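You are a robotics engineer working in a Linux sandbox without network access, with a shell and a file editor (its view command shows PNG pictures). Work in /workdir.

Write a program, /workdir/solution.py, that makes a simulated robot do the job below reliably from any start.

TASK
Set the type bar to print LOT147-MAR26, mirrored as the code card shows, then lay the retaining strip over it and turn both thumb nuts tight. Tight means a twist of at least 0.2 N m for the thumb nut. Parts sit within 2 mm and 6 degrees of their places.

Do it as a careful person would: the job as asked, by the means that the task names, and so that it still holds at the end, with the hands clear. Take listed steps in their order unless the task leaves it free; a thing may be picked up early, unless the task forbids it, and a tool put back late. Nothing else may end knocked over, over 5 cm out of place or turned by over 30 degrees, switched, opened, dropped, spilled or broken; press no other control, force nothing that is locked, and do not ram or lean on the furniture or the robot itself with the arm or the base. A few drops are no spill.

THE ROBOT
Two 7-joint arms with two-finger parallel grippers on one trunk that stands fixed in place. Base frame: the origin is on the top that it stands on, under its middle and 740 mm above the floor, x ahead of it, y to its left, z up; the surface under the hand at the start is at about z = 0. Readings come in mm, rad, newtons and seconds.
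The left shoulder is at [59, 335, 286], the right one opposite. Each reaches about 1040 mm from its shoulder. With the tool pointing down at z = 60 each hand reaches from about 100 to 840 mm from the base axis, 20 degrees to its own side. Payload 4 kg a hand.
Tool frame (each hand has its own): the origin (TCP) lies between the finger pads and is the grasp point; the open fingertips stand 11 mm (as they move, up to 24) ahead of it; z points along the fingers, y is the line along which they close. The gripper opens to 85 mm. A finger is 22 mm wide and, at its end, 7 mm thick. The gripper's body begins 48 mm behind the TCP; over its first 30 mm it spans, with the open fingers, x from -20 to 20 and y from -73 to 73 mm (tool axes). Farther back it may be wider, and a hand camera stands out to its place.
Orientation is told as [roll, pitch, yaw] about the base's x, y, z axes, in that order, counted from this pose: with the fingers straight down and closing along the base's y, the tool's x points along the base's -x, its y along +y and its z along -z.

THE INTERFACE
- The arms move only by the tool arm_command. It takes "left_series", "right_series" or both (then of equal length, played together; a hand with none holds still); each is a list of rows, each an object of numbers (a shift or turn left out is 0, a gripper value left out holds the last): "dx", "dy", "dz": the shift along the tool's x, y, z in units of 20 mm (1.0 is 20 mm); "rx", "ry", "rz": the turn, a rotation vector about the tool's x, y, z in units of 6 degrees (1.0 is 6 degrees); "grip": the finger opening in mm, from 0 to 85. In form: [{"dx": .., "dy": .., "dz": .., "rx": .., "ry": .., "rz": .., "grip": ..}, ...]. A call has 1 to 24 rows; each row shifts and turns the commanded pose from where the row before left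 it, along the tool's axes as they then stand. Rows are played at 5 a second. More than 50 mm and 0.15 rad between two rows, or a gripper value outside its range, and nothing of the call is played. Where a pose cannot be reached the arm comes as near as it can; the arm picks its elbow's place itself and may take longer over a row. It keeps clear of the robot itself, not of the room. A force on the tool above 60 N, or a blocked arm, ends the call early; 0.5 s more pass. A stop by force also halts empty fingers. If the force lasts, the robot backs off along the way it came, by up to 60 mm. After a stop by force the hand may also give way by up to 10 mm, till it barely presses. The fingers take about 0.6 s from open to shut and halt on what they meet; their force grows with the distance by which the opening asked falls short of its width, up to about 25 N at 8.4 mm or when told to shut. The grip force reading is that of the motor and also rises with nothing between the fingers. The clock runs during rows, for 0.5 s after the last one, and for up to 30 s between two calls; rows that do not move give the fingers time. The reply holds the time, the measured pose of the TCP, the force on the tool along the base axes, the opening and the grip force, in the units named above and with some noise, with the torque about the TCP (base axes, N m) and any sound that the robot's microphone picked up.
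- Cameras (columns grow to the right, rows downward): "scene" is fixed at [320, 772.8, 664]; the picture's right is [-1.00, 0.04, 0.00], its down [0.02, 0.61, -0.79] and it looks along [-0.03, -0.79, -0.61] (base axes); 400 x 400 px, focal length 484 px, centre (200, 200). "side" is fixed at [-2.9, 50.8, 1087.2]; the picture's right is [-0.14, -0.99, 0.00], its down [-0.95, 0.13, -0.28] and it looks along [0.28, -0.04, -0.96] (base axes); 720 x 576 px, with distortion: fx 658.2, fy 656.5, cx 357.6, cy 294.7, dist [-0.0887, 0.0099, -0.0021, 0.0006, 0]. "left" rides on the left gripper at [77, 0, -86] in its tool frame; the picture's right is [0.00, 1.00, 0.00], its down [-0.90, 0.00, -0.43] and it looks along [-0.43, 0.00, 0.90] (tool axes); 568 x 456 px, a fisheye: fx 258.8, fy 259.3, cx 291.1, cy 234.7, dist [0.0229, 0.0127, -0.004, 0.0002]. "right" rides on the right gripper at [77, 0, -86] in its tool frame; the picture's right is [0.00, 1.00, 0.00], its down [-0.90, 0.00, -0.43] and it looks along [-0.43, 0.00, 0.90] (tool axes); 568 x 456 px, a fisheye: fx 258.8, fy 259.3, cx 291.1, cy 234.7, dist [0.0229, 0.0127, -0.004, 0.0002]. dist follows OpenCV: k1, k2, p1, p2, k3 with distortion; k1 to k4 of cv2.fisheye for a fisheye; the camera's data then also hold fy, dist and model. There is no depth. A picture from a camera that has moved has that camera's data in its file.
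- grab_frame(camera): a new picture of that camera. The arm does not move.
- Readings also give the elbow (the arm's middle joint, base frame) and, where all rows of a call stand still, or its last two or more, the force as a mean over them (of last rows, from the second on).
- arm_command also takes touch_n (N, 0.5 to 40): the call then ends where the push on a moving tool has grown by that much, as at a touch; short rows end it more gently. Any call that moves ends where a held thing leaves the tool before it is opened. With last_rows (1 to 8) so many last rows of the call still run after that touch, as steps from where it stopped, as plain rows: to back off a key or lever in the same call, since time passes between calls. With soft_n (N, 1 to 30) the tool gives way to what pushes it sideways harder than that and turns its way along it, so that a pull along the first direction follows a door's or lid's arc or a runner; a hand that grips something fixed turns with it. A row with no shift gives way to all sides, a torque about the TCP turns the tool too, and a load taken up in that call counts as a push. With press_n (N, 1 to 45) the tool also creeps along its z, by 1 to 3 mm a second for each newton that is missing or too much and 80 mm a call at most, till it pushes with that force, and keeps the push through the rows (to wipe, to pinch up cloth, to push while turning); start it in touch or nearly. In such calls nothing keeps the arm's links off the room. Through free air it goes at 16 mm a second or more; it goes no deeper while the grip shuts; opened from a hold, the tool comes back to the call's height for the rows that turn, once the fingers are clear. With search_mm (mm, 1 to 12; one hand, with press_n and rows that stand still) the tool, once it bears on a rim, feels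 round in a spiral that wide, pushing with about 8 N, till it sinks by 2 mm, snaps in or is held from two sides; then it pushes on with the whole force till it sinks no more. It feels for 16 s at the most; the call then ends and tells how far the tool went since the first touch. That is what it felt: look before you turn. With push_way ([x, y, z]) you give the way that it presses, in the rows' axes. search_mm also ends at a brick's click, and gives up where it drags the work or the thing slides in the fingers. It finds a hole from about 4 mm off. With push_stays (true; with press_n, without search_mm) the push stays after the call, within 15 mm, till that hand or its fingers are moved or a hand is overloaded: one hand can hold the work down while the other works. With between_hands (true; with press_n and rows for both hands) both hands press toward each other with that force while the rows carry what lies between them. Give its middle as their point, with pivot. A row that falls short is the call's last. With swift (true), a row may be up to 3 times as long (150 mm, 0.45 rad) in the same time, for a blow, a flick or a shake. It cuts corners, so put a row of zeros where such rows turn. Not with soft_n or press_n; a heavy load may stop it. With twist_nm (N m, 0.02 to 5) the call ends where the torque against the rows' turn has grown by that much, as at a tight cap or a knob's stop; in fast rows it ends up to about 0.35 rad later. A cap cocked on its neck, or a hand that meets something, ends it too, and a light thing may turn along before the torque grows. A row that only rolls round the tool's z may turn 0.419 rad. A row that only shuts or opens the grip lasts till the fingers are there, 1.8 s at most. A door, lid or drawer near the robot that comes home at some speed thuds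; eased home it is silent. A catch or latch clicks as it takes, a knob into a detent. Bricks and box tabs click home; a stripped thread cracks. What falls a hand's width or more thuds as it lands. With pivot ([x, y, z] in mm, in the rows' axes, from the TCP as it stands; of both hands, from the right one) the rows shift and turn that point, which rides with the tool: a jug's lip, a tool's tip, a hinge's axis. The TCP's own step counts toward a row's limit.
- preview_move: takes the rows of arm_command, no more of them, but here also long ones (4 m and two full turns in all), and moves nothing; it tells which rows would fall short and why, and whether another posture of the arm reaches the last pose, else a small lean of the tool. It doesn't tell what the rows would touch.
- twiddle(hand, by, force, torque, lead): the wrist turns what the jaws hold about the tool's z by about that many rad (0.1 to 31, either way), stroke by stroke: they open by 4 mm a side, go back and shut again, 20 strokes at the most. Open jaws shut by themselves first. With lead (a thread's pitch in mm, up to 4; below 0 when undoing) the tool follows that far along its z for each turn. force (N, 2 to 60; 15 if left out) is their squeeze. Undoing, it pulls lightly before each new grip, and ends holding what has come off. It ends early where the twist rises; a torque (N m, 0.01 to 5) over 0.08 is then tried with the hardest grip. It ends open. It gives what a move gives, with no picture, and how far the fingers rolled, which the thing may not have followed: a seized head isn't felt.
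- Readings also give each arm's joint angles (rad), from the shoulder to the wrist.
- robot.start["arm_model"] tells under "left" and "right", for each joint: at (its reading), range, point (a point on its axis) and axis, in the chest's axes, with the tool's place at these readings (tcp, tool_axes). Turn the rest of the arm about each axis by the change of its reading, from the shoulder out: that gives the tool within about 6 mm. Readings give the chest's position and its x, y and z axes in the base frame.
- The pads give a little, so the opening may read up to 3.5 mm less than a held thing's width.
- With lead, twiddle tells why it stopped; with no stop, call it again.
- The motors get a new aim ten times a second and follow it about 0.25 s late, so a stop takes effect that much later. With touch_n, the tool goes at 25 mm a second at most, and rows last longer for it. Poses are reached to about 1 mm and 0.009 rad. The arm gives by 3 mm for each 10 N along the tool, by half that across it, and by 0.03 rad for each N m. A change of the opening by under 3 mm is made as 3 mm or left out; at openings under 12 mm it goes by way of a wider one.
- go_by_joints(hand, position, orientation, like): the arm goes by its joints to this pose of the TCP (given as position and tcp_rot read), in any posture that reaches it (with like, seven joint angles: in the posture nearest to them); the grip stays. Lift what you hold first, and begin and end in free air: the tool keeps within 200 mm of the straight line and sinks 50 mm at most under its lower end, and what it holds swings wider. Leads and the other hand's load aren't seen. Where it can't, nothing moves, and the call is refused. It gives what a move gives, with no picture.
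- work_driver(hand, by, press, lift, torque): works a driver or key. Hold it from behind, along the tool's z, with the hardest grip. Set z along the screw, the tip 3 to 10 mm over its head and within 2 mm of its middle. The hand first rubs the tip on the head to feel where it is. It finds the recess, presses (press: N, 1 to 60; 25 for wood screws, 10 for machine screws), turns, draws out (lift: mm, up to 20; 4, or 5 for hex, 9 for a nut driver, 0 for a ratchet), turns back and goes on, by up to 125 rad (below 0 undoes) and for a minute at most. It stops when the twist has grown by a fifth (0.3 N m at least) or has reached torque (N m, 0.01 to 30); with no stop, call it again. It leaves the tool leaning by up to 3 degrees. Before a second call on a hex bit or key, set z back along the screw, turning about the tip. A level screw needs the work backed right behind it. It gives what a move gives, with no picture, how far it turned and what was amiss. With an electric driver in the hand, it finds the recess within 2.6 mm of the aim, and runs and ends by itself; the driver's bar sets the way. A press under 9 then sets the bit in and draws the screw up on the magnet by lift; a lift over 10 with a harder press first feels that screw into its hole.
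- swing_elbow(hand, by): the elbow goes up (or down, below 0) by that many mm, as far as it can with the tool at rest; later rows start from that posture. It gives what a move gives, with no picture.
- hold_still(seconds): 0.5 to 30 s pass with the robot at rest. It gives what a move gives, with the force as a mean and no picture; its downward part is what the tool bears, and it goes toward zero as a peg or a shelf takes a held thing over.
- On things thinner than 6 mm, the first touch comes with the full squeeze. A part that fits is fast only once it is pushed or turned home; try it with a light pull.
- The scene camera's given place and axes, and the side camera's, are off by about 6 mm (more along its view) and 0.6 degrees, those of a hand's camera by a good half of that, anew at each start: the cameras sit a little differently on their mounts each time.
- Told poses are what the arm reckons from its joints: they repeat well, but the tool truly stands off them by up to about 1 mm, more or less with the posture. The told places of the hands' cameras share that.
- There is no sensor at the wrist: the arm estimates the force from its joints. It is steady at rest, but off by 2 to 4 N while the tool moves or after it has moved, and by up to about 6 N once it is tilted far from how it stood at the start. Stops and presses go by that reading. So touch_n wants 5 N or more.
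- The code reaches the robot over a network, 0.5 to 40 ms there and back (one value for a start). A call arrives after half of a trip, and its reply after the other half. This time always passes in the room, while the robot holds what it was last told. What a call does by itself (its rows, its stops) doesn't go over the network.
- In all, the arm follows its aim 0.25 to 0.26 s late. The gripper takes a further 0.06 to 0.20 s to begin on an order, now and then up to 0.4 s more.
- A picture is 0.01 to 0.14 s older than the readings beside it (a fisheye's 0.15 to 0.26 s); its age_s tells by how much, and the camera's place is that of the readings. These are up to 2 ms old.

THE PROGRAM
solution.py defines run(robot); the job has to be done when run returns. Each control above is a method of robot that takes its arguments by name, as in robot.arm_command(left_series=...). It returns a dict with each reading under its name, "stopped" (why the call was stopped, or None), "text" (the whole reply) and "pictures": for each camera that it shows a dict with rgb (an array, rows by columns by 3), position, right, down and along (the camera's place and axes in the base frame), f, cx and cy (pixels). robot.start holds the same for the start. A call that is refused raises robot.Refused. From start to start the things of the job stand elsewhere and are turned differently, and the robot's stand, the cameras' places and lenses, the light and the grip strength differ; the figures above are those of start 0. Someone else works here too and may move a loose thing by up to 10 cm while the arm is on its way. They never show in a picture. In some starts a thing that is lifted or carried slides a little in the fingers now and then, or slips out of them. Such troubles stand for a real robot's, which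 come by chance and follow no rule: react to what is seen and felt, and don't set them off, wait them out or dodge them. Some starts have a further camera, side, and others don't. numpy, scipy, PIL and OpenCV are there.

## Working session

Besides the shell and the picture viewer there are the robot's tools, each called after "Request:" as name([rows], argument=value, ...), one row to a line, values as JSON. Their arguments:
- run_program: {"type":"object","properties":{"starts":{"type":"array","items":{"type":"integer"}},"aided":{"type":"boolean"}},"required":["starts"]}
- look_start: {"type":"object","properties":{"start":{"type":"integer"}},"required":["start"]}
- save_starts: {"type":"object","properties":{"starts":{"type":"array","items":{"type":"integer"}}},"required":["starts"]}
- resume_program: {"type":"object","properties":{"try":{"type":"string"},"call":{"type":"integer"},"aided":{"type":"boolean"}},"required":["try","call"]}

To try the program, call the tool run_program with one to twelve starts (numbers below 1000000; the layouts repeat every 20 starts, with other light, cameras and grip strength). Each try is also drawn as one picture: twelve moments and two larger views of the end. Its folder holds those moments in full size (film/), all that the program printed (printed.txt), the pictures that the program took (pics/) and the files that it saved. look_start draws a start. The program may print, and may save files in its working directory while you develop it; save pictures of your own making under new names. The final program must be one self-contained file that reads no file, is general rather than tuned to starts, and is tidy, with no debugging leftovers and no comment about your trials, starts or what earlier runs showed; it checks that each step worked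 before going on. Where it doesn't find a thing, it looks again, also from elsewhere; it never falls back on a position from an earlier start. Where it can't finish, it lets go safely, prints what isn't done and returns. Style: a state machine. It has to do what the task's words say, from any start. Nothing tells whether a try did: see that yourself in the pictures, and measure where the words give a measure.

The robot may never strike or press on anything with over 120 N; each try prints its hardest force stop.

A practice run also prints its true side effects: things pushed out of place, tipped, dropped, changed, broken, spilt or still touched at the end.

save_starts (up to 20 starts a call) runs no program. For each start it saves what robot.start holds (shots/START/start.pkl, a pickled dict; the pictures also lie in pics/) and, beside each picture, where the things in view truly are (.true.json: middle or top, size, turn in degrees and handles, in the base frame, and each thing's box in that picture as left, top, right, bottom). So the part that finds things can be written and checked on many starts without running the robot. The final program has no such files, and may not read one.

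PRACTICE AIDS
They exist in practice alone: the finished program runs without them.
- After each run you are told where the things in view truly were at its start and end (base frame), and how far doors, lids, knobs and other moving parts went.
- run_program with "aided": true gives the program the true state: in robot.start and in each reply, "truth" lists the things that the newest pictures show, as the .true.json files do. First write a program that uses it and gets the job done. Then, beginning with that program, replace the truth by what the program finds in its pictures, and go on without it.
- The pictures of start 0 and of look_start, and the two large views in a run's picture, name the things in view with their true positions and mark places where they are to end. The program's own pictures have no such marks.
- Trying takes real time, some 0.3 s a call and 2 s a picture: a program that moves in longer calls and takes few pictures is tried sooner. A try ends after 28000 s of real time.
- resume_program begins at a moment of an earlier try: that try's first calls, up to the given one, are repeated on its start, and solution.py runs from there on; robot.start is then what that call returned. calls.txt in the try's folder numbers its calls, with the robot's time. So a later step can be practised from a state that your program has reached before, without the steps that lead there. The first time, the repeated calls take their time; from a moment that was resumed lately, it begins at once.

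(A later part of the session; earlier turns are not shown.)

```bash
cd /workdir; ls; ls runs | tail -20; wc -l src/*; cat mk.sh
```

```text
dev
mk.sh
pics
runs
shots
solution.py
src
start0
v
007_start0
008_start0
009_start0
010_start0
011_start0
012_start20
012_start21
012_start22
012_start23
012_start24
012_start25
012_start26
012_start27
012_start28
012_start29
013_start42
014_start41
014_start42
014_start43
014_start48
  169 src/a_head.py
  383 src/b_vision.py
  169 src/c_arm.py
  201 src/d_parts.py
  132 src/e_scene.py
  132 src/f_plan.py
  266 src/g_job.py
 1452 total
#!/bin/bash
cd /workdir
if [ "$1" = final ]; then cat src/[a-y]_*.py > solution.py; else cat src/[a-y]_*.py dev/hook.py $1 > solution.py; fi
mkdir -p /tmp/chk; cd /tmp/chk; PYTHONDONTWRITEBYTECODE=1 PYTHONPATH=$PYTHONPATH:/workdir python -c "import solution" && wc -l /workdir/solution.py; date
```

```bash
cd /workdir; cat src/a_head.py src/b_vision.py
```

```text
"""Sets LOT147-MAR26 in the type bar, lays the retaining strip over it and tightens both thumb nuts.

Everything is found with the two hand cameras, whose mounts are calibrated on the empty bar.
Lengths are in mm and angles in degrees, in the base frame unless a name says otherwise.
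"""
import itertools
import math
from dataclasses import dataclass, replace
from functools import lru_cache

import cv2
import numpy as np
from scipy import ndimage
from scipy.optimize import least_squares
from scipy.spatial.transform import Rotation

CODE = "LOT147-MAR26"

# The bar's x axis runs from its last pocket to its first one, at the robot's right; slugs and strip lie alike.
BAR_SIZE, BAR_TOP, PLATE_SIZE, PLATE_TOP = (283.6, 44.2), 34.0, (330.0, 66.0), 12.0
POCKET_SIZE, POCKET_PITCH, POCKET_FLOOR = (15.3, 25.2), 17.0, 22.0
STUD_X, STUD_TOP = 123.5, 50.0
SLUG_THICK, SLUG_HEAD, SLUG_FOOT, SLUG_LEDGE, SLUG_HIGH, GLYPH_Z = 14.0, 18.0, 24.0, 12.0, 34.0, 33.2
TRAY_FLOOR = 4.0
STRIP_SIZE, STRIP_THICK, WINDOW_SIZE, REST_TOP = (282.0, 42.0), 8.0, (204.0, 19.5), 12.0
NUT_WIDE, NUT_HIGH, NUT_BORE, THREAD_PITCH = 26.0, 12.0, 6.0, 1.0
CARD_HIGH, CARD_LEAN = 265.0, 0.36

# The strokes of each sign as it prints, on a grid of 4 by 6 units of 2 mm.
FONT = {
    "L": [[(0, 6), (0, 0), (4, 0)]],
    "O": [[(1, 0), (0, 1), (0, 5), (1, 6), (3, 6), (4, 5), (4, 1), (3, 0), (1, 0)]],
    "T": [[(0, 6), (4, 6)], [(2, 6), (2, 0)]],
    "M": [[(0, 0), (0, 6), (2, 3), (4, 6), (4, 0)]],
    "A": [[(0, 0), (2, 6), (4, 0)], [(0.7, 2), (3.3, 2)]],
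    "R": [[(0, 0), (0, 6), (3, 6), (4, 5), (4, 4), (3, 3), (0, 3)], [(2, 3), (4, 0)]],
    "F": [[(4, 6), (0, 6), (0, 0)], [(0, 3), (3, 3)]],
    "-": [[(0, 3), (4, 3)]],
    "1": [[(0.5, 4.5), (2, 6), (2, 0)], [(0.3, 0), (3.7, 0)]],
    "2": [[(0, 5), (1, 6), (3, 6), (4, 5), (4, 4), (0, 0), (4, 0)]],
    "3": [[(0, 6), (4, 6), (2, 3.5), (3, 3.5), (4, 2.5), (4, 1), (3, 0), (0, 0)]],
    "4": [[(3, 0), (3, 6), (0, 2), (4, 2)]],
    "5": [[(4, 6), (0, 6), (0, 3.5), (3, 3.5), (4, 2.5), (4, 1), (3, 0), (0, 0)]],
    "6": [[(3.5, 6), (1.5, 6), (0, 4), (0, 1), (1, 0), (3, 0), (4, 1), (4, 2.5), (3, 3.5), (0, 3.5)]],
    "7": [[(0, 6), (4, 6), (1.5, 0)]],
}
SYMMETRIC = "O-"


# ---------------------------------------------------------------- geometry

UP = np.array([0.0, 0.0, 1.0])
TOOL_DOWN = np.diag([-1.0, 1.0, -1.0])
CAMERA_AT = np.array([77.0, 0.0, -86.0])


def about_y(angle):
    c, s = math.cos(math.radians(angle)), math.sin(math.radians(angle))
    return np.array([[c, 0, s], [0, 1, 0], [-s, 0, c]])


def about_z(angle):
    c, s = math.cos(math.radians(angle)), math.sin(math.radians(angle))
    return np.array([[c, -s, 0], [s, c, 0], [0, 0, 1]])


def wrapped(angle, period=360.0):
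    return (angle + period / 2) % period - period / 2


def apart(a, b):
    """The level distance of two points."""
    return math.hypot(a[0] - b[0], a[1] - b[1])


@dataclass(frozen=True, eq=False)
class Place:
    """Where a thing stands: the middle of its underside and its turn about the vertical."""
    p: np.ndarray
    yaw: float = 0.0

    def point(self, local):
        return self.p + np.asarray(local, float) @ about_z(self.yaw).T

    def local(self, point):
        return (np.asarray(point, float) - self.p) @ about_z(self.yaw)

    def shifted(self, x=0.0, y=0.0, z=0.0):
        return Place(self.point([x, y, z]), self.yaw)


@dataclass(frozen=True, eq=False)
class Pose:
    """A pose of the tool: pointing down, turned by yaw, then tilted about its closing line (camera up)."""
    p: np.ndarray
    yaw: float
    tilt: float = 0.0

    @property
    def axes(self):
        return about_z(self.yaw) @ TOOL_DOWN @ about_y(self.tilt)

    def raised(self, by):
        return replace(self, p=self.p + by * UP)

    def at_least(self, height):
        return self.raised(max(0.0, height - self.p[2]))

    def toward(self, other, part):
        return Pose(self.p + part * (other.p - self.p), self.yaw + part * (other.yaw - self.yaw),
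                    self.tilt + part * (other.tilt - self.tilt))


def line(start, end, step=45.0, turn=8.0):
    """Poses from start (left out) to end, in steps of at most that shift and turn."""
    count = max(1, math.ceil(np.linalg.norm(end.p - start.p) / step),
                math.ceil(math.hypot(end.yaw - start.yaw, end.tilt - start.tilt) / turn))
    return [start.toward(end, (i + 1) / count) for i in range(count)]


def grid(half_x, half_y, step):
    """Points of a level grid about the origin, x by y by 3."""
    nx, ny = round(half_x / step), round(half_y / step)
    x, y = np.meshgrid(np.arange(-nx, nx + 1) * step, np.arange(-ny, ny + 1) * step, indexing="ij")
    return np.dstack([x, y, np.zeros_like(x)]).astype(float)


def outline(size, pieces=(1, 1), centre=0.0):
    """The edges of a level rectangle, anticlockwise and cut into pieces, as pairs of points."""
    corners = np.array([(-1, -1, 0), (1, -1, 0), (1, 1, 0), (-1, 1, 0)]) * [size[0] / 2, size[1] / 2, 0]
    corners += [centre, 0, 0]
    edges = []
    for i in range(4):
        marks = np.linspace(corners[i], corners[(i + 1) % 4], pieces[i % 2] + 1)
        edges += zip(marks[:-1], marks[1:])
    return np.array(edges)


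def along(edges, count=10):
    part = np.linspace(0.1, 0.9, count)[None, :, None]
    return edges[:, :1] * (1 - part) + edges[:, 1:] * part


def box_gap(points, place, size):
    """The level distance of points from a rectangle, below 0 inside it."""
    over = np.abs(place.local(points)[..., :2]) - np.asarray(size) / 2
    return np.linalg.norm(np.maximum(over, 0), axis=-1) + np.minimum(over.max(axis=-1), 0)


def pocket_x(index):
    return ((len(CODE) - 1) / 2 - index) * POCKET_PITCH


def tip_ahead(opening):
    """How far the fingertips stand ahead of the TCP."""
    return float(np.interp(opening, [0, 18, 26, 42, 60, 85], [24.0, 24.4, 24.1, 22.6, 19.2, 11.0]))


@lru_cache(maxsize=None)
def hand_hull(opening):
    """Points on the outside of fingers, gripper, cameras and wrist, in the tool frame."""
    tip, half = tip_ahead(opening), opening / 2
    points = [(x, side * y, tip - back) for back, thick in ((0, 7.5), (9, 8), (18, 10), (28, 17), (40, 27))
              for x in (-11, -4, 4, 11) for side in (-1, 1) for y in (half, half + thick)]
    blocks = [((-20, 20), 70, (-48, -78)), ((70, 97), 15, (-76, -112)), ((82,), 48, (-130, -155)),
              ((-58,), 18, (-80, -125))]
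    points += [(x, side * y, z) for xs, y, zs in blocks for x in xs for side in (-1, 0, 1) for z in zs]
    points += [(46 * math.cos(a), 46 * math.sin(a), z) for a in np.arange(8) * math.pi / 4 for z in (-95, -190, -290)]
    return np.array(points, float)


# ---------------------------------------------------------------- vision

def sample(image, pixels):
    """The image at these (column, row) pairs."""
    count = pixels.size // 2
    rows = np.resize(pixels.astype(np.float32), (count // 256 + 1, 256, 2))
    values = cv2.remap(image, rows, None, cv2.INTER_LINEAR, borderMode=cv2.BORDER_REPLICATE)
    return values.reshape((-1,) + image.shape[2:])[:count].reshape(pixels.shape[:-1] + image.shape[2:])


class Eye:
    """What is known of one hand's camera: the error of its mount and its colours for wood and paper."""

    def __init__(self):
        self.mount = np.zeros(6)
        self.wood, self.paper = -0.45, 0.0


class View:
    """One picture of a hand's fisheye camera."""

    def __init__(self, picture, eye, tcp, tool, opening):
        self.eye, self.tcp, self.tool, self.opening = eye, tcp, tool, opening
        rgb = np.asarray(picture["rgb"], np.float32)[..., :3]
        self.light = rgb.mean(axis=2)
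        self.log_light = np.log(self.light + 15)
        self.colour = np.log(cv2.GaussianBlur(rgb, (0, 0), 0.6) + 6)
        self.blueness = self.colour[..., 2] - self.colour[..., 0]
        u, _, v = np.linalg.svd(np.array([picture["right"], picture["down"], picture["along"]], float).T)
        self.told_axes, self.told_place = u @ v, np.array(picture["position"], float)
        self.focal = np.array([picture["f"], picture.get("fy", picture["f"])], float)
        self.centre = np.array([picture["cx"], picture["cy"]], float)
        self.lens = np.array(picture["dist"][:4], float)

    @property
    def tone(self):
        """Blueness on a scale with the table's wood at 0 and white paper at 1."""
        return (self.blueness - np.float32(self.eye.wood)) / np.float32(self.eye.paper - self.eye.wood)

    @property
    def place(self):
        return self.told_place + self.told_axes @ self.eye.mount[:3]

    def in_camera(self, points, mount=None):
        mount = self.eye.mount if mount is None else mount
        return ((points - self.told_place) @ self.told_axes - mount[:3]) @ Rotation.from_rotvec(mount[3:]).as_matrix()

    def project(self, points, mount=None):
        q = self.in_camera(points, mount)
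        off = np.hypot(q[..., 0], q[..., 1]) + 1e-9
        angle = np.arctan2(off, q[..., 2])
        a2, k = angle ** 2, self.lens
        bent = angle * (1 + a2 * (k[0] + a2 * (k[1] + a2 * (k[2] + a2 * k[3]))))
        return q[..., :2] * (bent / off)[..., None] * self.focal + self.centre

    def sees(self, points):
        """Which points lie in the picture and are not hidden by the gripper."""
        q, pixels = self.in_camera(points), self.project(points)
        seen = q[..., 2] > 0.5 * np.linalg.norm(q, axis=-1)
        seen &= np.all((pixels > 4) & (pixels < np.array(self.light.shape[::-1]) - 5), axis=-1)
        origin, ray = (self.place - self.tcp) @ self.tool, (points - self.place) @ self.tool
        tip, half = tip_ahead(self.opening), self.opening / 2
        for x, front in ((20.0, -10.0), (12.0, tip + 2), (-12.0, tip + 2)):
            part = (x - origin[0]) / np.minimum(ray[..., 0], -1e-6)
            y, z = np.abs(origin[1] + part * ray[..., 1]), origin[2] + part * ray[..., 2]
            finger = (z < front) & (y > half - 1) & (y < half + 12 + 0.8 * (tip - z))
            seen &= ~((part < 1) & (finger | (z < -45)))
        return seen

    def at(self, image, points):
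        return sample(image, self.project(points))

    def at_height(self, point, height):
        """The point of that height on the line of sight through a point."""
        ray = point - self.place
        return self.place + ray * ((height - self.place[2]) / ray[..., 2])[..., None]


def mosaic(views, points, channel):
    """A channel at these points, each from the view that looks at it most steeply, and which points were seen."""
    values, best = None, np.zeros(points.shape[:-1])
    for view in views:
        ray = view.place - points
        steep = np.where(view.sees(points), ray[..., 2] / np.linalg.norm(ray, axis=-1), 0.0)
        seen = view.at(getattr(view, channel), points)
        values = np.zeros_like(seen) if values is None else values
        better = steep > best
        values[better], best[better] = seen[better], steep[better]
    return values, best > 0


def disc(radius):
    return cv2.getStructuringElement(cv2.MORPH_ELLIPSE, (2 * radius + 1, 2 * radius + 1))


def morph(mask, operation, radius):
    return cv2.morphologyEx(mask.astype(np.uint8), operation, disc(radius)).astype(bool)


def blobs(mask, least):
    """The connected parts of a mask with at least that many cells, the largest first."""
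    labels, count = ndimage.label(mask)
    sizes = np.bincount(labels.ravel(), minlength=count + 1)[1:]
    return [labels == i + 1 for i in np.argsort(-sizes) if sizes[i] >= least]


def peaks(score, least, spacing):
    """The cells of a score's local maxima, the highest first."""
    cells = np.argwhere((score >= ndimage.maximum_filter(score, spacing)) & (score > least))
    return sorted(map(tuple, cells), key=lambda cell: -score[cell])


def long_box(points):
    """The place and size of the least rectangle round level points, its x axis toward the robot's right."""
    (x, y), (a, b), yaw = cv2.minAreaRect(points[:, :2].astype(np.float32))
    if a < b:
        a, b, yaw = b, a, yaw + 90
    return Place(np.array([x, y, 0.0]), wrapped(yaw + 90, 180) - 90), (a, b)


def learn_colours(view):
    """Takes the camera's colours from a view of the table with a card at its far side."""
    points = grid(250, 300, 4) + [view.place[0] + 60, view.place[1], 0]
    values = view.at(view.blueness, points)[view.sees(points) & (view.at(view.light, points) > 45)]
    levels = np.arange(-1.4, 0.8, 0.01)
    counts = ndimage.gaussian_filter1d(np.histogram(values, np.r_[levels, 0.8] - 0.005)[0].astype(float), 3)
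    wood = levels[np.argmax(counts * (levels < np.percentile(values, 45)))]
    view.eye.wood = wood
    tops = counts * (counts >= ndimage.maximum_filter1d(counts, 11)) * (np.abs(levels - wood - 0.55) < 0.3)
    view.eye.paper = levels[np.argmax(tops)] if tops.any() else wood + 0.45


def find_edges(image, pixels, window):
    """Finds the falling edge next to each row of pixels: a point on it, its normal and its contrast per pixel."""
    tangent = pixels[:, -1] - pixels[:, 0]
    normal = tangent[:, ::-1] * [-1, 1] / (np.linalg.norm(tangent, axis=1, keepdims=True) + 1e-9)
    offsets = np.arange(-window - 1, window + 1.01, 0.25)
    profile = sample(image, pixels[:, :, None] + normal[:, None, None] * offsets[:, None]).mean(axis=1)
    fall = -4 * ndimage.gaussian_filter1d(profile, 2.0, axis=1, order=1, mode="nearest")
    tops = np.where(fall >= ndimage.maximum_filter1d(fall, 3, axis=1), fall, 0) * (np.abs(offsets) <= window)
    top = np.argmax(tops * np.exp(-0.5 * (offsets / (0.6 * window)) ** 2), axis=1).clip(1, len(offsets) - 2)
    rows = np.arange(len(pixels))
    before, peak, after = fall[rows, top - 1], fall[rows, top], fall[rows, top + 1]
    offset = offsets[top] + 0.125 * (before - after) / np.minimum(before - 2 * peak + after, -1e-9)
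    return pixels.mean(axis=1) + normal * offset[:, None], normal, tops[rows, top]


def fit_edges(images, project, usable, start, doubt, contrast, windows):
    """Fits a model's parameters so that its edges, which project(parameters) draws into each image, lie on
    falling edges there. Gives the parameters and the share of the usable edges that agree."""
    fitted = prior = np.array(start, float)
    for window in windows:
        found = [find_edges(image, pixels, window) for image, pixels in zip(images, project(fitted))]
        points, normals, contrasts = (np.concatenate(part) for part in zip(*found))
        good = usable & (contrasts > contrast)

        def misses(x):
            return ((np.concatenate(project(x)).mean(axis=1) - points) * normals).sum(axis=1)[good]

        def residuals(x):
            miss = misses(x) / (0.25 * window)
            return np.r_[np.sign(miss) * np.sqrt(np.log1p(miss ** 2)), (x - prior) / doubt]

        fitted = least_squares(residuals, fitted, x_scale=doubt, max_nfev=12).x
    return fitted, np.sum(np.abs(misses(fitted)) < 0.6) / max(1, usable.sum())


def best_shift(view, image, edges, reach, heights):
    """The shift of level edges, up to reach and by one of the heights, that lays them best on falling edges,
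    and how well it does."""
    shifts = np.array([grid(reach, reach, 1.0) + height * UP for height in heights]).reshape(-1, 1, 1, 3)
    run = edges[:, 1] - edges[:, 0]
    outward = 0.9 * np.cross(run, UP) / np.linalg.norm(run, axis=1, keepdims=True)
    points = along(edges, 3)
    keep = view.sees(points).all(axis=1)
    inside, outside = (view.at(image, shifts + (points + side * outward[:, None])[keep]) for side in (-1, 1))
    fall = (inside - outside).mean(axis=2)
    score = (np.sign(fall) * np.sqrt(np.abs(fall))).sum(axis=1)
    return shifts[np.argmax(score), 0, 0], score.max()


BAR_EDGES = np.concatenate([outline(BAR_SIZE, (14, 2))] + [outline(POCKET_SIZE, centre=pocket_x(i))[:, ::-1]
                                                           for i in range(len(CODE))]) + BAR_TOP * UP
STRIP_EDGES = np.concatenate([outline(STRIP_SIZE, (14, 2)), outline(WINDOW_SIZE, (10, 1))[:, ::-1]])


def calibrate(views, bar):
    """Fits the camera's mount and the bar's place to views of the empty bar from several sides, of which the
    first shows all of it. Gives them with the share of the bar's edges that agree."""
    eye, count = views[0].eye, len(views)
    points = along(BAR_EDGES)
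    turned = [Place(bar.p, bar.yaw + turn) for turn in np.arange(-4.0, 4.1)]
    shift, _, bar = max(((*best_shift(views[0], views[0].light, place.point(BAR_EDGES), 13, [0]), place) for place in turned),
                        key=lambda trial: trial[1])
    bar = Place(bar.p + shift, bar.yaw)
    shifts = [best_shift(view, view.light, bar.point(BAR_EDGES), 9, range(-6, 7, 2))[0] for view in views]

    def project_each(x):
        return [view.project(Place(bar.p + shift + x[3 * i:3 * i + 3], bar.yaw + x[-1]).point(points))
                for i, (view, shift) in enumerate(zip(views, shifts))]

    def project_all(x):
        placed = Place(bar.p + [x[6], x[7], 0], bar.yaw + x[8]).point(points)
        return [view.project(placed + x[9 + 3 * i:12 + 3 * i], x[:6]) for i, view in enumerate(views)]

    images = [view.light for view in views]
    usable = np.concatenate([view.sees(bar.point(points) + shift).all(axis=1) for view, shift in zip(views, shifts)])
    rough, _ = fit_edges(images, project_each, usable, np.zeros(3 * count + 1), np.r_[[4.0] * 3 * count, 2.0], 2.5, (4, 3, 2))
    drawn = np.concatenate(project_each(rough)).mean(axis=1)[usable]
    doubt = np.r_[[4.0] * 3, [0.008] * 3, 20.0, 20.0, 3.0, [0.25] * 3 * count]
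    start = np.r_[eye.mount, np.zeros(3 + 3 * count)]
    start = least_squares(lambda x: np.r_[(np.concatenate(project_all(x)).mean(axis=1)[usable] - drawn).ravel(),
                                          (x - start) / doubt], start, x_scale=doubt).x
    start[9:] = 0
    x, share = fit_edges(images, project_all, usable, start, doubt, 2.5, (3, 2, 1.5, 1.2))
    return x[:6], Place(bar.p + [x[6], x[7], 0], bar.yaw + x[8]), share


def fit_bar(view, bar, filled):
    """The bar's place as it shows in one view, in which that many of its pockets are filled or hidden."""
    points = along(np.concatenate([BAR_EDGES[:-4 * len(CODE)], BAR_EDGES[len(BAR_EDGES) - 4 * max(0, len(CODE) - filled):]]))

    def placed(x):
        return Place(bar.point([x[0], x[1], 0]), bar.yaw + x[2])

    x, share = fit_edges([view.light], lambda x: [view.project(placed(x).point(points))], view.sees(bar.point(points)).all(axis=1),
                         np.zeros(3), np.array([0.3, 1.0, 0.2]), 2.5, (3, 2, 1.2))
    return placed(x) if share > 0.5 else bar


def glyph_ink(sign, points, blur):
    """How dark a slug's face is at these points of its own frame."""
    gap = np.full(points.shape[:-1], np.inf)
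    for stroke in FONT[sign]:
        corners = (np.array(stroke, float) - [2, 3]) * [-2, 2]
        for a, b in zip(corners[:-1], corners[1:]):
            part = np.clip((points[..., :2] - a) @ (b - a) / ((b - a) @ (b - a)), 0, 1)
            gap = np.minimum(gap, np.linalg.norm(points[..., :2] - a - part[..., None] * (b - a), axis=-1))
    return 1 / (1 + np.exp((gap - 1.05) / blur))


class Patch:
    """The points of a slug's face at which it is compared with the signs, whatever shadow lies across it."""

    def __init__(self, half_x, half_y, step, blur):
        self.points = grid(half_x, half_y, step)
        x, y, _ = self.points.reshape(-1, 3).T
        self.shading = np.linalg.qr(np.array([x ** 0, x, y], np.float32).T)[0]
        self.glyphs = {sign: self.pattern(-glyph_ink(sign, self.points, blur).ravel()) for sign in FONT}

    def pattern(self, values):
        values = values - values @ self.shading @ self.shading.T
        return values / (np.linalg.norm(values, axis=-1, keepdims=True) + 1e-6)


COARSE, FINE = Patch(6, 8, 1.0, 0.5), Patch(5.5, 7.5, 0.5, 0.35)


def fit_glyph(view, sign, face):
    """Refines the place of a face that shows this sign; gives it with the match, 1 at best."""
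    def moved(x):
        return Place(face.point([x[0], x[1], 0]), face.yaw + x[2])

    def residuals(x):
        return FINE.pattern(view.at(view.log_light, moved(x).point(FINE.points)).ravel()) - FINE.glyphs[sign]

    x, steps = np.zeros(3), np.diag([0.25, 0.25, 2.0])
    for _ in range(6):
        slopes = np.array([residuals(x + step) - residuals(x - step) for step in steps]).T / 2
        x -= steps @ np.clip(np.linalg.lstsq(slopes, residuals(x), rcond=None)[0], -3, 3)
    return moved(x), 1 - 0.5 * np.sum(residuals(x) ** 2)


def read_face(view, point, reach=4, signs=tuple(FONT), turns=tuple(range(0, 360, 10))):
    """The likeliest signs of a face near a point, as (match, sign, place of the face), the best first."""
    field = grid(6 + reach, 8 + reach, 1.0)
    soft = cv2.GaussianBlur(view.log_light, (0, 0), 0.6)
    patches = view.at(soft, np.array([Place(point, turn).point(field) for turn in turns]))
    windows = np.lib.stride_tricks.sliding_window_view(patches, COARSE.points.shape[:2], axis=(1, 2))
    match = COARSE.pattern(windows.reshape(windows.shape[:3] + (-1,))) @ np.float32([COARSE.glyphs[sign] for sign in signs]).T
    readings = []
    for index in np.argsort(-match.max(axis=(0, 1, 2)))[:4]:
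        turn, i, j = np.unravel_index(np.argmax(match[..., index]), match.shape[:3])
        sign = signs[index]
        face, score = fit_glyph(view, sign, Place(point, turns[turn]).shifted(i - reach, j - reach))
        readings.append((score, sign, face))
    return sorted(readings, key=lambda reading: -reading[0])


def looks_like_face(view, sign, face):
    """Whether the whole face is in sight, with dark strokes on an even, pale ground."""
    points, ink = face.point(FINE.points), glyph_ink(sign, FINE.points, 0.35)
    light, ground = view.at(view.light, points), ink < 0.1
    white = np.median(light[ground])
    return bool(view.sees(points[::11, ::15]).all() and np.median(light[ink > 0.85]) < 0.72 * white
                and np.percentile(light[ground], 8) > 0.7 * white and 0.3 < np.median(view.at(view.tone, points)[ground]) < 1.6)


def find_faces(view, centre, reach, allowed):
    """Reads the upturned slug faces at the height of centre; allowed(points) tells where they may be."""
    points = grid(reach, reach, 1.0) + centre
    light, tone = view.at(view.light, points), view.at(view.tone, points)
    white = cv2.morphologyEx(light, cv2.MORPH_CLOSE, disc(3))
    pale = cv2.GaussianBlur((tone > 0.25).astype(np.float32), (0, 0), 3.0)
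    ink = cv2.GaussianBlur(np.where(tone > 0.1, 1 - light / (white + 1), 0).astype(np.float32), (0, 0), 3.5)
    score = ink * (pale > 0.6) * view.sees(points) * allowed(points)
    faces = []
    for cell in peaks(score, 0.04, 11)[:30]:
        best, second = read_face(view, points[cell])[:2]
        if best[0] > 0.75 and best[0] - second[0] > 0.04 and looks_like_face(view, *best[1:]):
            faces.append(best)
    return sorted(faces, key=lambda face: -face[0])


def find_nuts(views, centre, half_x, half_y, allowed):
    """Brass rings with a dark bore whose tops lie at the height of centre, as (score, middle), the best first."""
    step = 1.5
    points = grid(half_x, half_y, step) + centre
    offsets = grid(24, 24, step)
    radius, bearing = np.hypot(offsets[..., 0], offsets[..., 1]), np.arctan2(offsets[..., 1], offsets[..., 0])

    def mean(image, inner, outer, sector=True):
        kernel = ((radius >= inner) & (radius <= outer) & sector).astype(np.float32)
        return cv2.filter2D(image, -1, kernel / kernel.sum(), borderType=cv2.BORDER_REPLICATE)

    found = []
    for view in views:
        colour, tone = view.at(view.colour, points), view.at(view.tone, points)
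        light = colour[..., :2].mean(axis=2)
        brass = np.dstack([1.5 * light, colour[..., 1] - colour[..., 2]])
        rims = []
        for middle in np.arange(8) * math.pi / 4:
            sector = np.cos(bearing - middle) > 0.9
            rims.append(np.linalg.norm(mean(brass, 6, 11, sector) - mean(brass, 16, 21, sector), axis=2))
        rim = np.sort(rims, axis=0)[1:4].mean(axis=0)
        bore = np.min([mean(light, 5, 10, np.cos(bearing - middle) > 0.7) for middle in np.arange(4) * math.pi / 2], axis=0)
        score = np.sqrt(np.maximum(bore - mean(light, 0, 2.2), 0) * rim) * (mean(tone, 5, 11) < 0.25)
        score *= morph(view.sees(points), cv2.MORPH_ERODE, 7) & allowed(points)
        found += [(score[cell], points[cell]) for cell in peaks(score, 0.22, 15)]
    nuts = []
    for score, point in sorted(found, key=lambda nut: -nut[0]):
        if all(apart(point, other) > 20 for _, other in nuts):
            nuts.append((score, point))
    return nuts


def find_bore(view, top, reach=2.0):
    """The middle of a nut's bore near a point of its top, and how much darker it is than the brass."""
    shifts, patch = grid(reach, reach, 0.2).reshape(-1, 3), grid(6, 6, 0.5).reshape(-1, 3)
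    radius = np.linalg.norm(patch, axis=1)
    light = view.at(view.light, top + shifts[:, None] + patch)
    bore, brass = (light[:, ring].mean(axis=1) for ring in (radius <= NUT_BORE / 2, (radius > 3.4) & (radius < 5.5)))
    best = np.argmax(brass - bore)
    return top + shifts[best], 1 - bore[best] / (brass[best] + 1)


def find_strip(views, near):
    """The place of the blue strip in a region of points at about its height."""
    tone, seen = mosaic(views, near, "tone")
    for blob in blobs(morph(seen & (tone > 1.7), cv2.MORPH_CLOSE, 2), 500):
        place, size = long_box(near[blob])
        if abs(size[0] - STRIP_SIZE[0]) < 30 and abs(size[1] - STRIP_SIZE[1]) < 16:
            return place
    return None


def fit_strip(view, strip, doubt, reach):
    """Fits the strip's top face, from a guess of its place. Gives the place, the slopes of the face across
    and along it in degrees, and the share of its edges that agree. doubt is for x, y, z, yaw and the slopes."""
    blue = np.clip(view.tone, 1.0, None) * np.float32(30)
    top = STRIP_THICK * UP
    shift, _ = best_shift(view, blue, strip.point(STRIP_EDGES + top), reach, [-12, -6, 0] if doubt[2] > 5 else [0])
    points, middle = along(STRIP_EDGES), strip.p + shift + top

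    def placed(x):
        return middle + x[:3] + points @ Rotation.from_euler("xyz", [x[4], x[5], strip.yaw + x[3]], degrees=True).as_matrix().T

    usable = view.sees(placed(np.zeros(6))).all(axis=1)
    x, share = fit_edges([blue], lambda x: [view.project(placed(x))], usable, np.zeros(6), np.array(doubt, float),
                         2.0, (7, 4, 2.5, 1.5))
    return Place(middle + x[:3] - top, strip.yaw + x[3]), x[4:], share
```

```bash
cd /workdir; cat src/c_arm.py src/d_parts.py
```

```text
# ---------------------------------------------------------------- arms

WRIST_BEHIND, NEAREST, FARTHEST, MOST_TWIST = 309.5, 253.0, 718.0, 178.0
FOREARM, HIGHEST_ELBOW = 315.0, (44.0, 418.0)
STILL = {"dx": 0.0}


class Trouble(Exception):
    """A step that did not work."""


class Arm:
    """One arm with its hand camera. It keeps the commanded pose, from which the robot's rows count."""

    def __init__(self, name, robot):
        self.name, self.robot, self.eye = name, robot, Eye()
        model = robot.start["arm_model"][name]
        self.shoulder = np.array(robot.start["chest position"]) + [*model["point"][0][:2], model["point"][1][2]]
        self.side = math.copysign(1.0, self.shoulder[1])
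        self.swing_sense, self.twist_sense = (math.copysign(1.0, model["axis"][joint][2]) for joint in (0, 6))
        self.take_over(robot.start)
        self.opening = self.value("gripper_width")
        self.parking = self.wound(Pose(np.array([390.0, 520.0 * self.side, 330.0]), 180.0))
        self.bar = None
        self.grip_centres = []

    @property
    def grip_centre(self):
        """Where the fingers meet along their closing line, as the camera tells it."""
        return float(np.median(self.grip_centres)) if self.grip_centres else 0.0

    def value(self, what):
        return self.reading[f"{self.name}_{what}"]

    def measured(self):
        axes = Rotation.from_euler("xyz", self.value("tcp_rot")).as_matrix() @ TOOL_DOWN
        return np.array(self.value("position"), float), axes

    def bearing(self, point):
        return math.degrees(math.atan2(point[1] - self.shoulder[1], point[0] - self.shoulder[0]))

    def twist(self, pose):
        """About the last joint's angle: 0 with the camera facing away from the shoulder."""
        return pose.yaw - self.bearing(pose.p - WRIST_BEHIND * pose.axes[:, 2]) - 180

    def wound(self, pose):
        """The same pose with the yaw that lies within the last joint's range."""
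        twist = self.twist(pose)
        return replace(pose, yaw=pose.yaw + wrapped(twist) - twist)

    def stretch(self, pose):
        return np.linalg.norm(pose.p - WRIST_BEHIND * pose.axes[:, 2] - self.shoulder)

    def reaches(self, pose, slack=0.0):
        return NEAREST - slack < self.stretch(pose) < FARTHEST + slack and abs(self.twist(pose)) < MOST_TWIST + 5 * slack

    def eased(self, pose):
        """The pose, pushed away from the shoulder where the wrist is too near or the upper arm would stand upright."""
        wrist = pose.p - WRIST_BEHIND * pose.axes[:, 2] - self.shoulder
        out, least = math.hypot(*wrist[:2]), math.sqrt(max(0.0, (NEAREST + 5) ** 2 - wrist[2] ** 2))
        if wrist[2] > HIGHEST_ELBOW[1] - FOREARM:
            least = max(least, HIGHEST_ELBOW[0] + math.sqrt(FOREARM ** 2 - min(0.0, wrist[2] - HIGHEST_ELBOW[1]) ** 2))
        return replace(pose, p=pose.p + wrist * [1, 1, 0] * max(0.0, least / out - 1))

    def strain(self, pose):
        """0 in the middle of the arm's range, about 1 at each of its limits."""
        stretch = self.stretch(pose)
        return (max(0.0, 1 - min(stretch - NEAREST, FARTHEST - stretch) / 25) ** 2
                + max(0.0, (abs(self.twist(pose)) - 120) / 45) ** 2)

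    def rows(self, poses):
        """The rows that lead through poses; a number among them sets the opening."""
        rows, p, axes = [], self.tcp, self.axes
        for pose in poses:
            if isinstance(pose, Pose):
                shift = (pose.p - p) @ axes / 20
                turn = Rotation.from_matrix(axes.T @ pose.axes).as_rotvec(degrees=True) / 6
                rows.append({key: round(float(v), 5) for key, v in zip(("dx", "dy", "dz", "rx", "ry", "rz"), [*shift, *turn])})
                p, axes = pose.p, pose.axes
            else:
                rows.append({"grip": float(pose)})
        return rows

    def take_over(self, reading):
        """Accepts a reply after which the commanded pose is the measured one."""
        self.reading = reading
        self.tcp, self.axes = p, axes = self.measured()
        rough = self.bearing(p) + 180 + self.twist_sense * math.degrees(self.value("joint angles")[6])
        yaw = rough + wrapped(math.degrees(math.atan2(-axes[0, 1], axes[1, 1])) - rough)
        self.pose = Pose(p, yaw, math.degrees(math.atan2(axes[2, 0], -axes[2, 2])))

    def pose_reached(self):
        """The commanded pose, set right by the measured shift and turn."""
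        p, axes = self.measured()
        turn = axes @ self.pose.axes.T
        return Pose(p, self.pose.yaw + math.degrees(math.atan2(turn[1, 0], turn[0, 0])), self.pose.tilt)

    def play(self, steps, opening=None, free=True, **guards):
        """Moves through poses and openings. Gives the reason where the robot stopped early, else None."""
        for first in range(0, len(steps), 24):
            part = steps[first:first + 24]
            rows = self.rows(part)
            if opening is not None and first == 0:
                rows[0]["grip"] = self.opening = float(opening)
            reading = self.robot.arm_command(**{f"{self.name}_series": rows}, **guards)
            self.opening = next((step for step in reversed(part) if not isinstance(step, Pose)), self.opening)
            if any("out of reach" in key for key in reading):
                self.take_over(reading)
                raise Trouble(f"the {self.name} hand could not reach its aim")
            if reading["stopped"]:
                self.take_over(reading)
                return reading["stopped"]
            self.reading = reading
            self.pose = next((step for step in reversed(part) if isinstance(step, Pose)), self.pose)
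            self.tcp, self.axes = self.pose.p, self.pose.axes
        if free:
            p, axes = self.measured()
            self.tcp = self.tcp + 0.3 * (p - self.tcp)
            self.axes = self.axes @ Rotation.from_rotvec(0.3 * Rotation.from_matrix(self.axes.T @ axes).as_rotvec()).as_matrix()
        return None

    def move(self, steps, opening=None, free=True):
        stopped = self.play(steps, opening, free)
        if stopped:
            raise Trouble(f"the {self.name} hand was stopped: {stopped}")

    def go(self, pose, opening=None, step=45.0):
        """Straight to a pose, to rest there."""
        self.move(line(self.pose, pose, step) + [pose] * 2, opening)

    def lower(self, quick, slow=0.0, force=6.0):
        """Goes down by quick, then more gently by slow, till it touches. Tells whether it did."""
        start, turn = self.pose, self.pose.raised(-quick)
        steps = (line(start, turn, 5.0) if quick > 0 else []) + (line(turn, turn.raised(-slow), 2.0) if slow > 0 else [])
        stopped = self.play(steps, touch_n=force)
        if stopped and "force on the tool changed" not in stopped:
            raise Trouble(f"the {self.name} hand was stopped: {stopped}")
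        if stopped:
            self.pose = start.raised(self.tcp[2] - start.p[2])
            self.tcp, self.axes = self.pose.p, self.pose.axes
        return bool(stopped)

    def feel_in(self, force, width):
        """Presses straight down and feels round for the hole under what the hand holds."""
        way = [float(v) for v in -UP @ self.axes]
        self.take_over(self.robot.arm_command(**{f"{self.name}_series": [STILL] * 2}, press_n=force,
                                              search_mm=width, push_way=way))

    @property
    def is_bent_back(self):
        """Whether the shoulder is turned half round, which leaves it little room to swing."""
        return self.value("joint angles")[1] < -0.08

    def straighten(self):
        swing, twist = math.radians(self.bearing(self.pose.p)), math.radians(self.twist(self.pose))
        like = [self.swing_sense * swing, 0.2, 0.0, 1.7, 0.0, 1.25, self.twist_sense * twist]
        self.take_over(self.robot.go_by_joints(hand=self.name, position=self.value("position"),
                                               orientation=self.value("tcp_rot"), like=like))

    def grip(self, opening):
        """Opens or shuts the fingers and gives the width at which they stand."""
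        self.move([opening], free=False)
        return self.value("gripper_width")

    def view(self, picture=None):
        picture = picture or self.robot.grab_frame(camera=self.name)["pictures"][self.name]
        return View(picture, self.eye, *self.measured(), self.value("gripper_width"))


# ---------------------------------------------------------------- parts

@dataclass(frozen=True, eq=False)
class Grasp:
    """How an arm holds a part: with the tool at pose, the part stands at place."""
    arm: Arm
    pose: Pose
    place: Place
    width: float

    def pose_for(self, place):
        """The pose of the tool that brings the part to this place."""
        turn = wrapped(place.yaw - self.place.yaw)
        return self.arm.wound(Pose(place.p + about_z(turn) @ (self.pose.p - self.place.p), self.pose.yaw + turn, self.pose.tilt))

    def place_at(self, tcp, axes):
        """Where the part is with the tool there."""
        turn = axes @ self.pose.axes.T
        return Place(tcp + turn @ (self.place.p - self.pose.p), self.place.yaw + math.degrees(math.atan2(turn[1, 0], turn[0, 0])))


def triangulate(first, first_point, second, second_point):
    """The point on the second view's line of sight that lies nearest to the first view's."""
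    slopes = [(point - view.place) / (point - view.place)[2] for view, point in ((first, first_point), (second, second_point))]
    parting, miss = slopes[1] - slopes[0], first.at_height(first_point, second_point[2]) - second_point
    return second_point + slopes[1] * (miss @ parting) / (parting @ parting)


def level(height, levels):
    """A measured height, or the known level that it stands for."""
    nearest = min(levels, key=lambda known: abs(known - height))
    return nearest if abs(nearest - height) < 2.5 else max(height, 0.0)


class Part:
    """A loose thing of the job. Its place is None as long as it is not known."""
    name = ""
    size, high = (0.0, 0.0), 0.0
    tip_height, finger_room, grip_aside = 0.0, 16.0, 0.0
    look_height, seat_doubt = 100.0, 4.0
    rim, seat, release_room, swing = 0.0, 0.0, 10.0, 0.0

    def __init__(self):
        self.place, self.done, self.troubles = None, False, 0

    def corners(self, place):
        rim = outline(self.size, (math.ceil(self.size[0] / 15), 2))[:, 0]
        return place.point(np.concatenate([rim, rim + self.high * UP]))

    def grasp(self, arm, turn, tilt, width):
        """The grasp with the tool turned against the part and tilted by these angles."""
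        pose = Pose(np.zeros(3), self.place.yaw + turn, tilt)
        tip = self.tip_height + 11 * abs(math.sin(math.radians(tilt)))
        middle = self.place.point([0.0 if tilt or turn % 180 else self.grip_aside, 0.0, (tip + self.high) / 2])
        reach = tip_ahead(width) + (self.high - tip) / 2 / pose.axes[2, 2]
        tcp = middle - pose.axes @ [0.0, arm.grip_centre, reach]
        return Grasp(arm, arm.wound(replace(pose, p=tcp)), self.place, width)

    def grasps(self, arm):
        """The grasps from which the part can be put in its place."""
        return [self.grasp(arm, turn, 0.0, self.size[1]) for turn in (0.0, 180.0)]

    def other_grasps(self, arm):
        """The grasps that only serve to bring the part to a better spot."""
        return []

    def targets(self, grasp):
        """The places in which the part is right, as the arm that holds it reckons them."""
        raise NotImplementedError

    def sight(self, view, scene):
        """Finds the part anywhere in a view. Tells whether it did."""
        raise NotImplementedError

    def measure(self, first, second):
        """The exact place from the view in which it was sighted and a closer one, or None."""
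        raise NotImplementedError

    def find_near(self, view, place):
        """The exact place of the part where it is expected within a few millimetres, or None."""
        raise NotImplementedError

    def find_in_hand(self, view, place, arm):
        return self.find_near(view, place)


class Slug(Part):
    size, high = (SLUG_THICK, SLUG_FOOT), SLUG_HIGH
    tip_height, grip_aside = SLUG_LEDGE + 3.5, -3.0
    rim, seat = BAR_TOP, POCKET_FLOOR

    def __init__(self, sign):
        super().__init__()
        self.sign, self.name = sign, f"slug {sign}"

    def grasps(self, arm):
        return [self.grasp(arm, turn, 0.0, SLUG_HEAD) for turn in (0.0, 180.0)]

    def other_grasps(self, arm):
        return [self.grasp(arm, turn, tilt, SLUG_THICK if turn % 180 else SLUG_HEAD)
                for turn in (0.0, 90.0, 180.0, 270.0) for tilt in (0.0, -15.0, 15.0, -30.0, 30.0)]

    def targets(self, grasp):
        return [grasp.arm.bar.shifted(pocket_x(CODE.index(self.sign)), 0.0, POCKET_FLOOR)]

    def stand_under(self, face, yaw):
        """The place of the slug with that face; a sign that reads alike both ways is taken as turned near yaw."""
        turn = yaw + wrapped(face.yaw - yaw, 180) if self.sign in SYMMETRIC else face.yaw
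        return Place(face.p - GLYPH_Z * UP, turn)

    def sight(self, view, scene):
        return self in scene.read_slugs(view, self.place.p + GLYPH_Z * UP)

    def measure(self, first, second):
        sighted, near = self.find_near(first, self.place), self.find_near(second, self.place, 7)
        if sighted is None or near is None:
            return None
        face = triangulate(first, sighted.p + GLYPH_Z * UP, second, near.p + GLYPH_Z * UP)
        height = level(face[2] - GLYPH_Z, (0.0, TRAY_FLOOR))
        return Place(second.at_height(face, height + GLYPH_Z) - GLYPH_Z * UP, near.yaw)

    def find_near(self, view, place, reach=4):
        match, _, face = read_face(view, place.p + GLYPH_Z * UP, reach, [self.sign], place.yaw + np.arange(-10, 11, 10))[0]
        return self.stand_under(face, place.yaw) if match > 0.76 else None

    def find_in_hand(self, view, place, arm):
        """The fingers set the slug's turn and, always alike, its place along their closing line."""
        seen = self.find_near(view, place)
        if seen is None or abs(wrapped(seen.yaw - place.yaw)) > 8:
            return None
        aside = (seen.p - view.tcp) @ view.tool[:, 1]
        arm.grip_centres.append(aside)
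        return Place(seen.p + (arm.grip_centre - aside) * view.tool[:, 1], place.yaw)


class Strip(Part):
    name = "retaining strip"
    size, high = STRIP_SIZE, STRIP_THICK
    tip_height = 2.0
    look_height = 220.0
    rim, seat, release_room = POCKET_FLOOR + SLUG_HIGH, BAR_TOP, 14.0

    def targets(self, grasp):
        bar = grasp.arm.bar
        return [Place(bar.p + BAR_TOP * UP, bar.yaw + turn) for turn in (0.0, 180.0)]

    def sight(self, view, scene):
        rough = find_strip([view], grid(240, 300, 2.5) + self.place.p + STRIP_THICK * UP)
        if rough is not None:
            place, _, share = fit_strip(view, Place(rough.p + self.place.p[2] * UP, rough.yaw), (6, 6, 8, 2, 0.1, 0.1), 8)
            self.place = Place(np.r_[place.p[:2], level(place.p[2], (0.0, REST_TOP))], place.yaw)
        return rough is not None and share > 0.6

    def measure(self, first, second):
        return self.find_near(second, self.place)

    def find_near(self, view, place):
        found, _, share = fit_strip(view, place, (3, 3, 0.1, 2, 0.1, 0.1), 5)
        return found if share > 0.55 else None


class Nut(Part):
    size, high = (NUT_WIDE, NUT_WIDE), NUT_HIGH
    tip_height, finger_room, seat_doubt = 2.5, 18.0, 1.0
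    rim, seat, release_room, swing = STUD_TOP, STUD_TOP - 2.0, 7.0, 70.0

    def __init__(self, end):
        super().__init__()
        self.end, self.name = end, "right thumb nut" if end > 0 else "left thumb nut"

    def grasps(self, arm):
        return [self.grasp(arm, turn, 0.0, NUT_WIDE) for turn in np.arange(0.0, 360.0, 30.0)]

    def other_grasps(self, arm):
        return [self.grasp(arm, turn, tilt, NUT_WIDE) for turn in np.arange(0.0, 360.0, 45.0) for tilt in (-15.0, 15.0, -30.0, 30.0)]

    def targets(self, grasp):
        bar = grasp.arm.bar
        first_stroke = bar.yaw + self.swing / 2 + grasp.place.yaw - grasp.pose.yaw
        return [Place(bar.point([self.end * STUD_X, 0.0, self.seat]), first_stroke + turn) for turn in (0.0, 180.0)]

    def sight(self, view, scene):
        top = self.place.p + NUT_HIGH * UP
        found = [point for score, point in find_nuts([view], top, 120, 120, scene.is_table) if score > 0.4]
        if found:
            self.place = Place(min(found, key=lambda point: apart(point, top)) - NUT_HIGH * UP, scene.bar.yaw)
        return bool(found)

    def measure(self, first, second):
        sighted, near = self.find_near(first, self.place), self.find_near(second, self.place, 4.0)
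        if sighted is None or near is None:
            return None
        top = triangulate(first, sighted.p + NUT_HIGH * UP, second, near.p + NUT_HIGH * UP)
        height = level(top[2] - NUT_HIGH, (0.0, TRAY_FLOOR))
        return Place(second.at_height(top, height + NUT_HIGH) - NUT_HIGH * UP, near.yaw)

    def find_near(self, view, place, reach=3.0):
        top, darkness = find_bore(view, place.p + NUT_HIGH * UP, reach)
        return Place(top - NUT_HIGH * UP, place.yaw) if darkness > 0.2 else None
```

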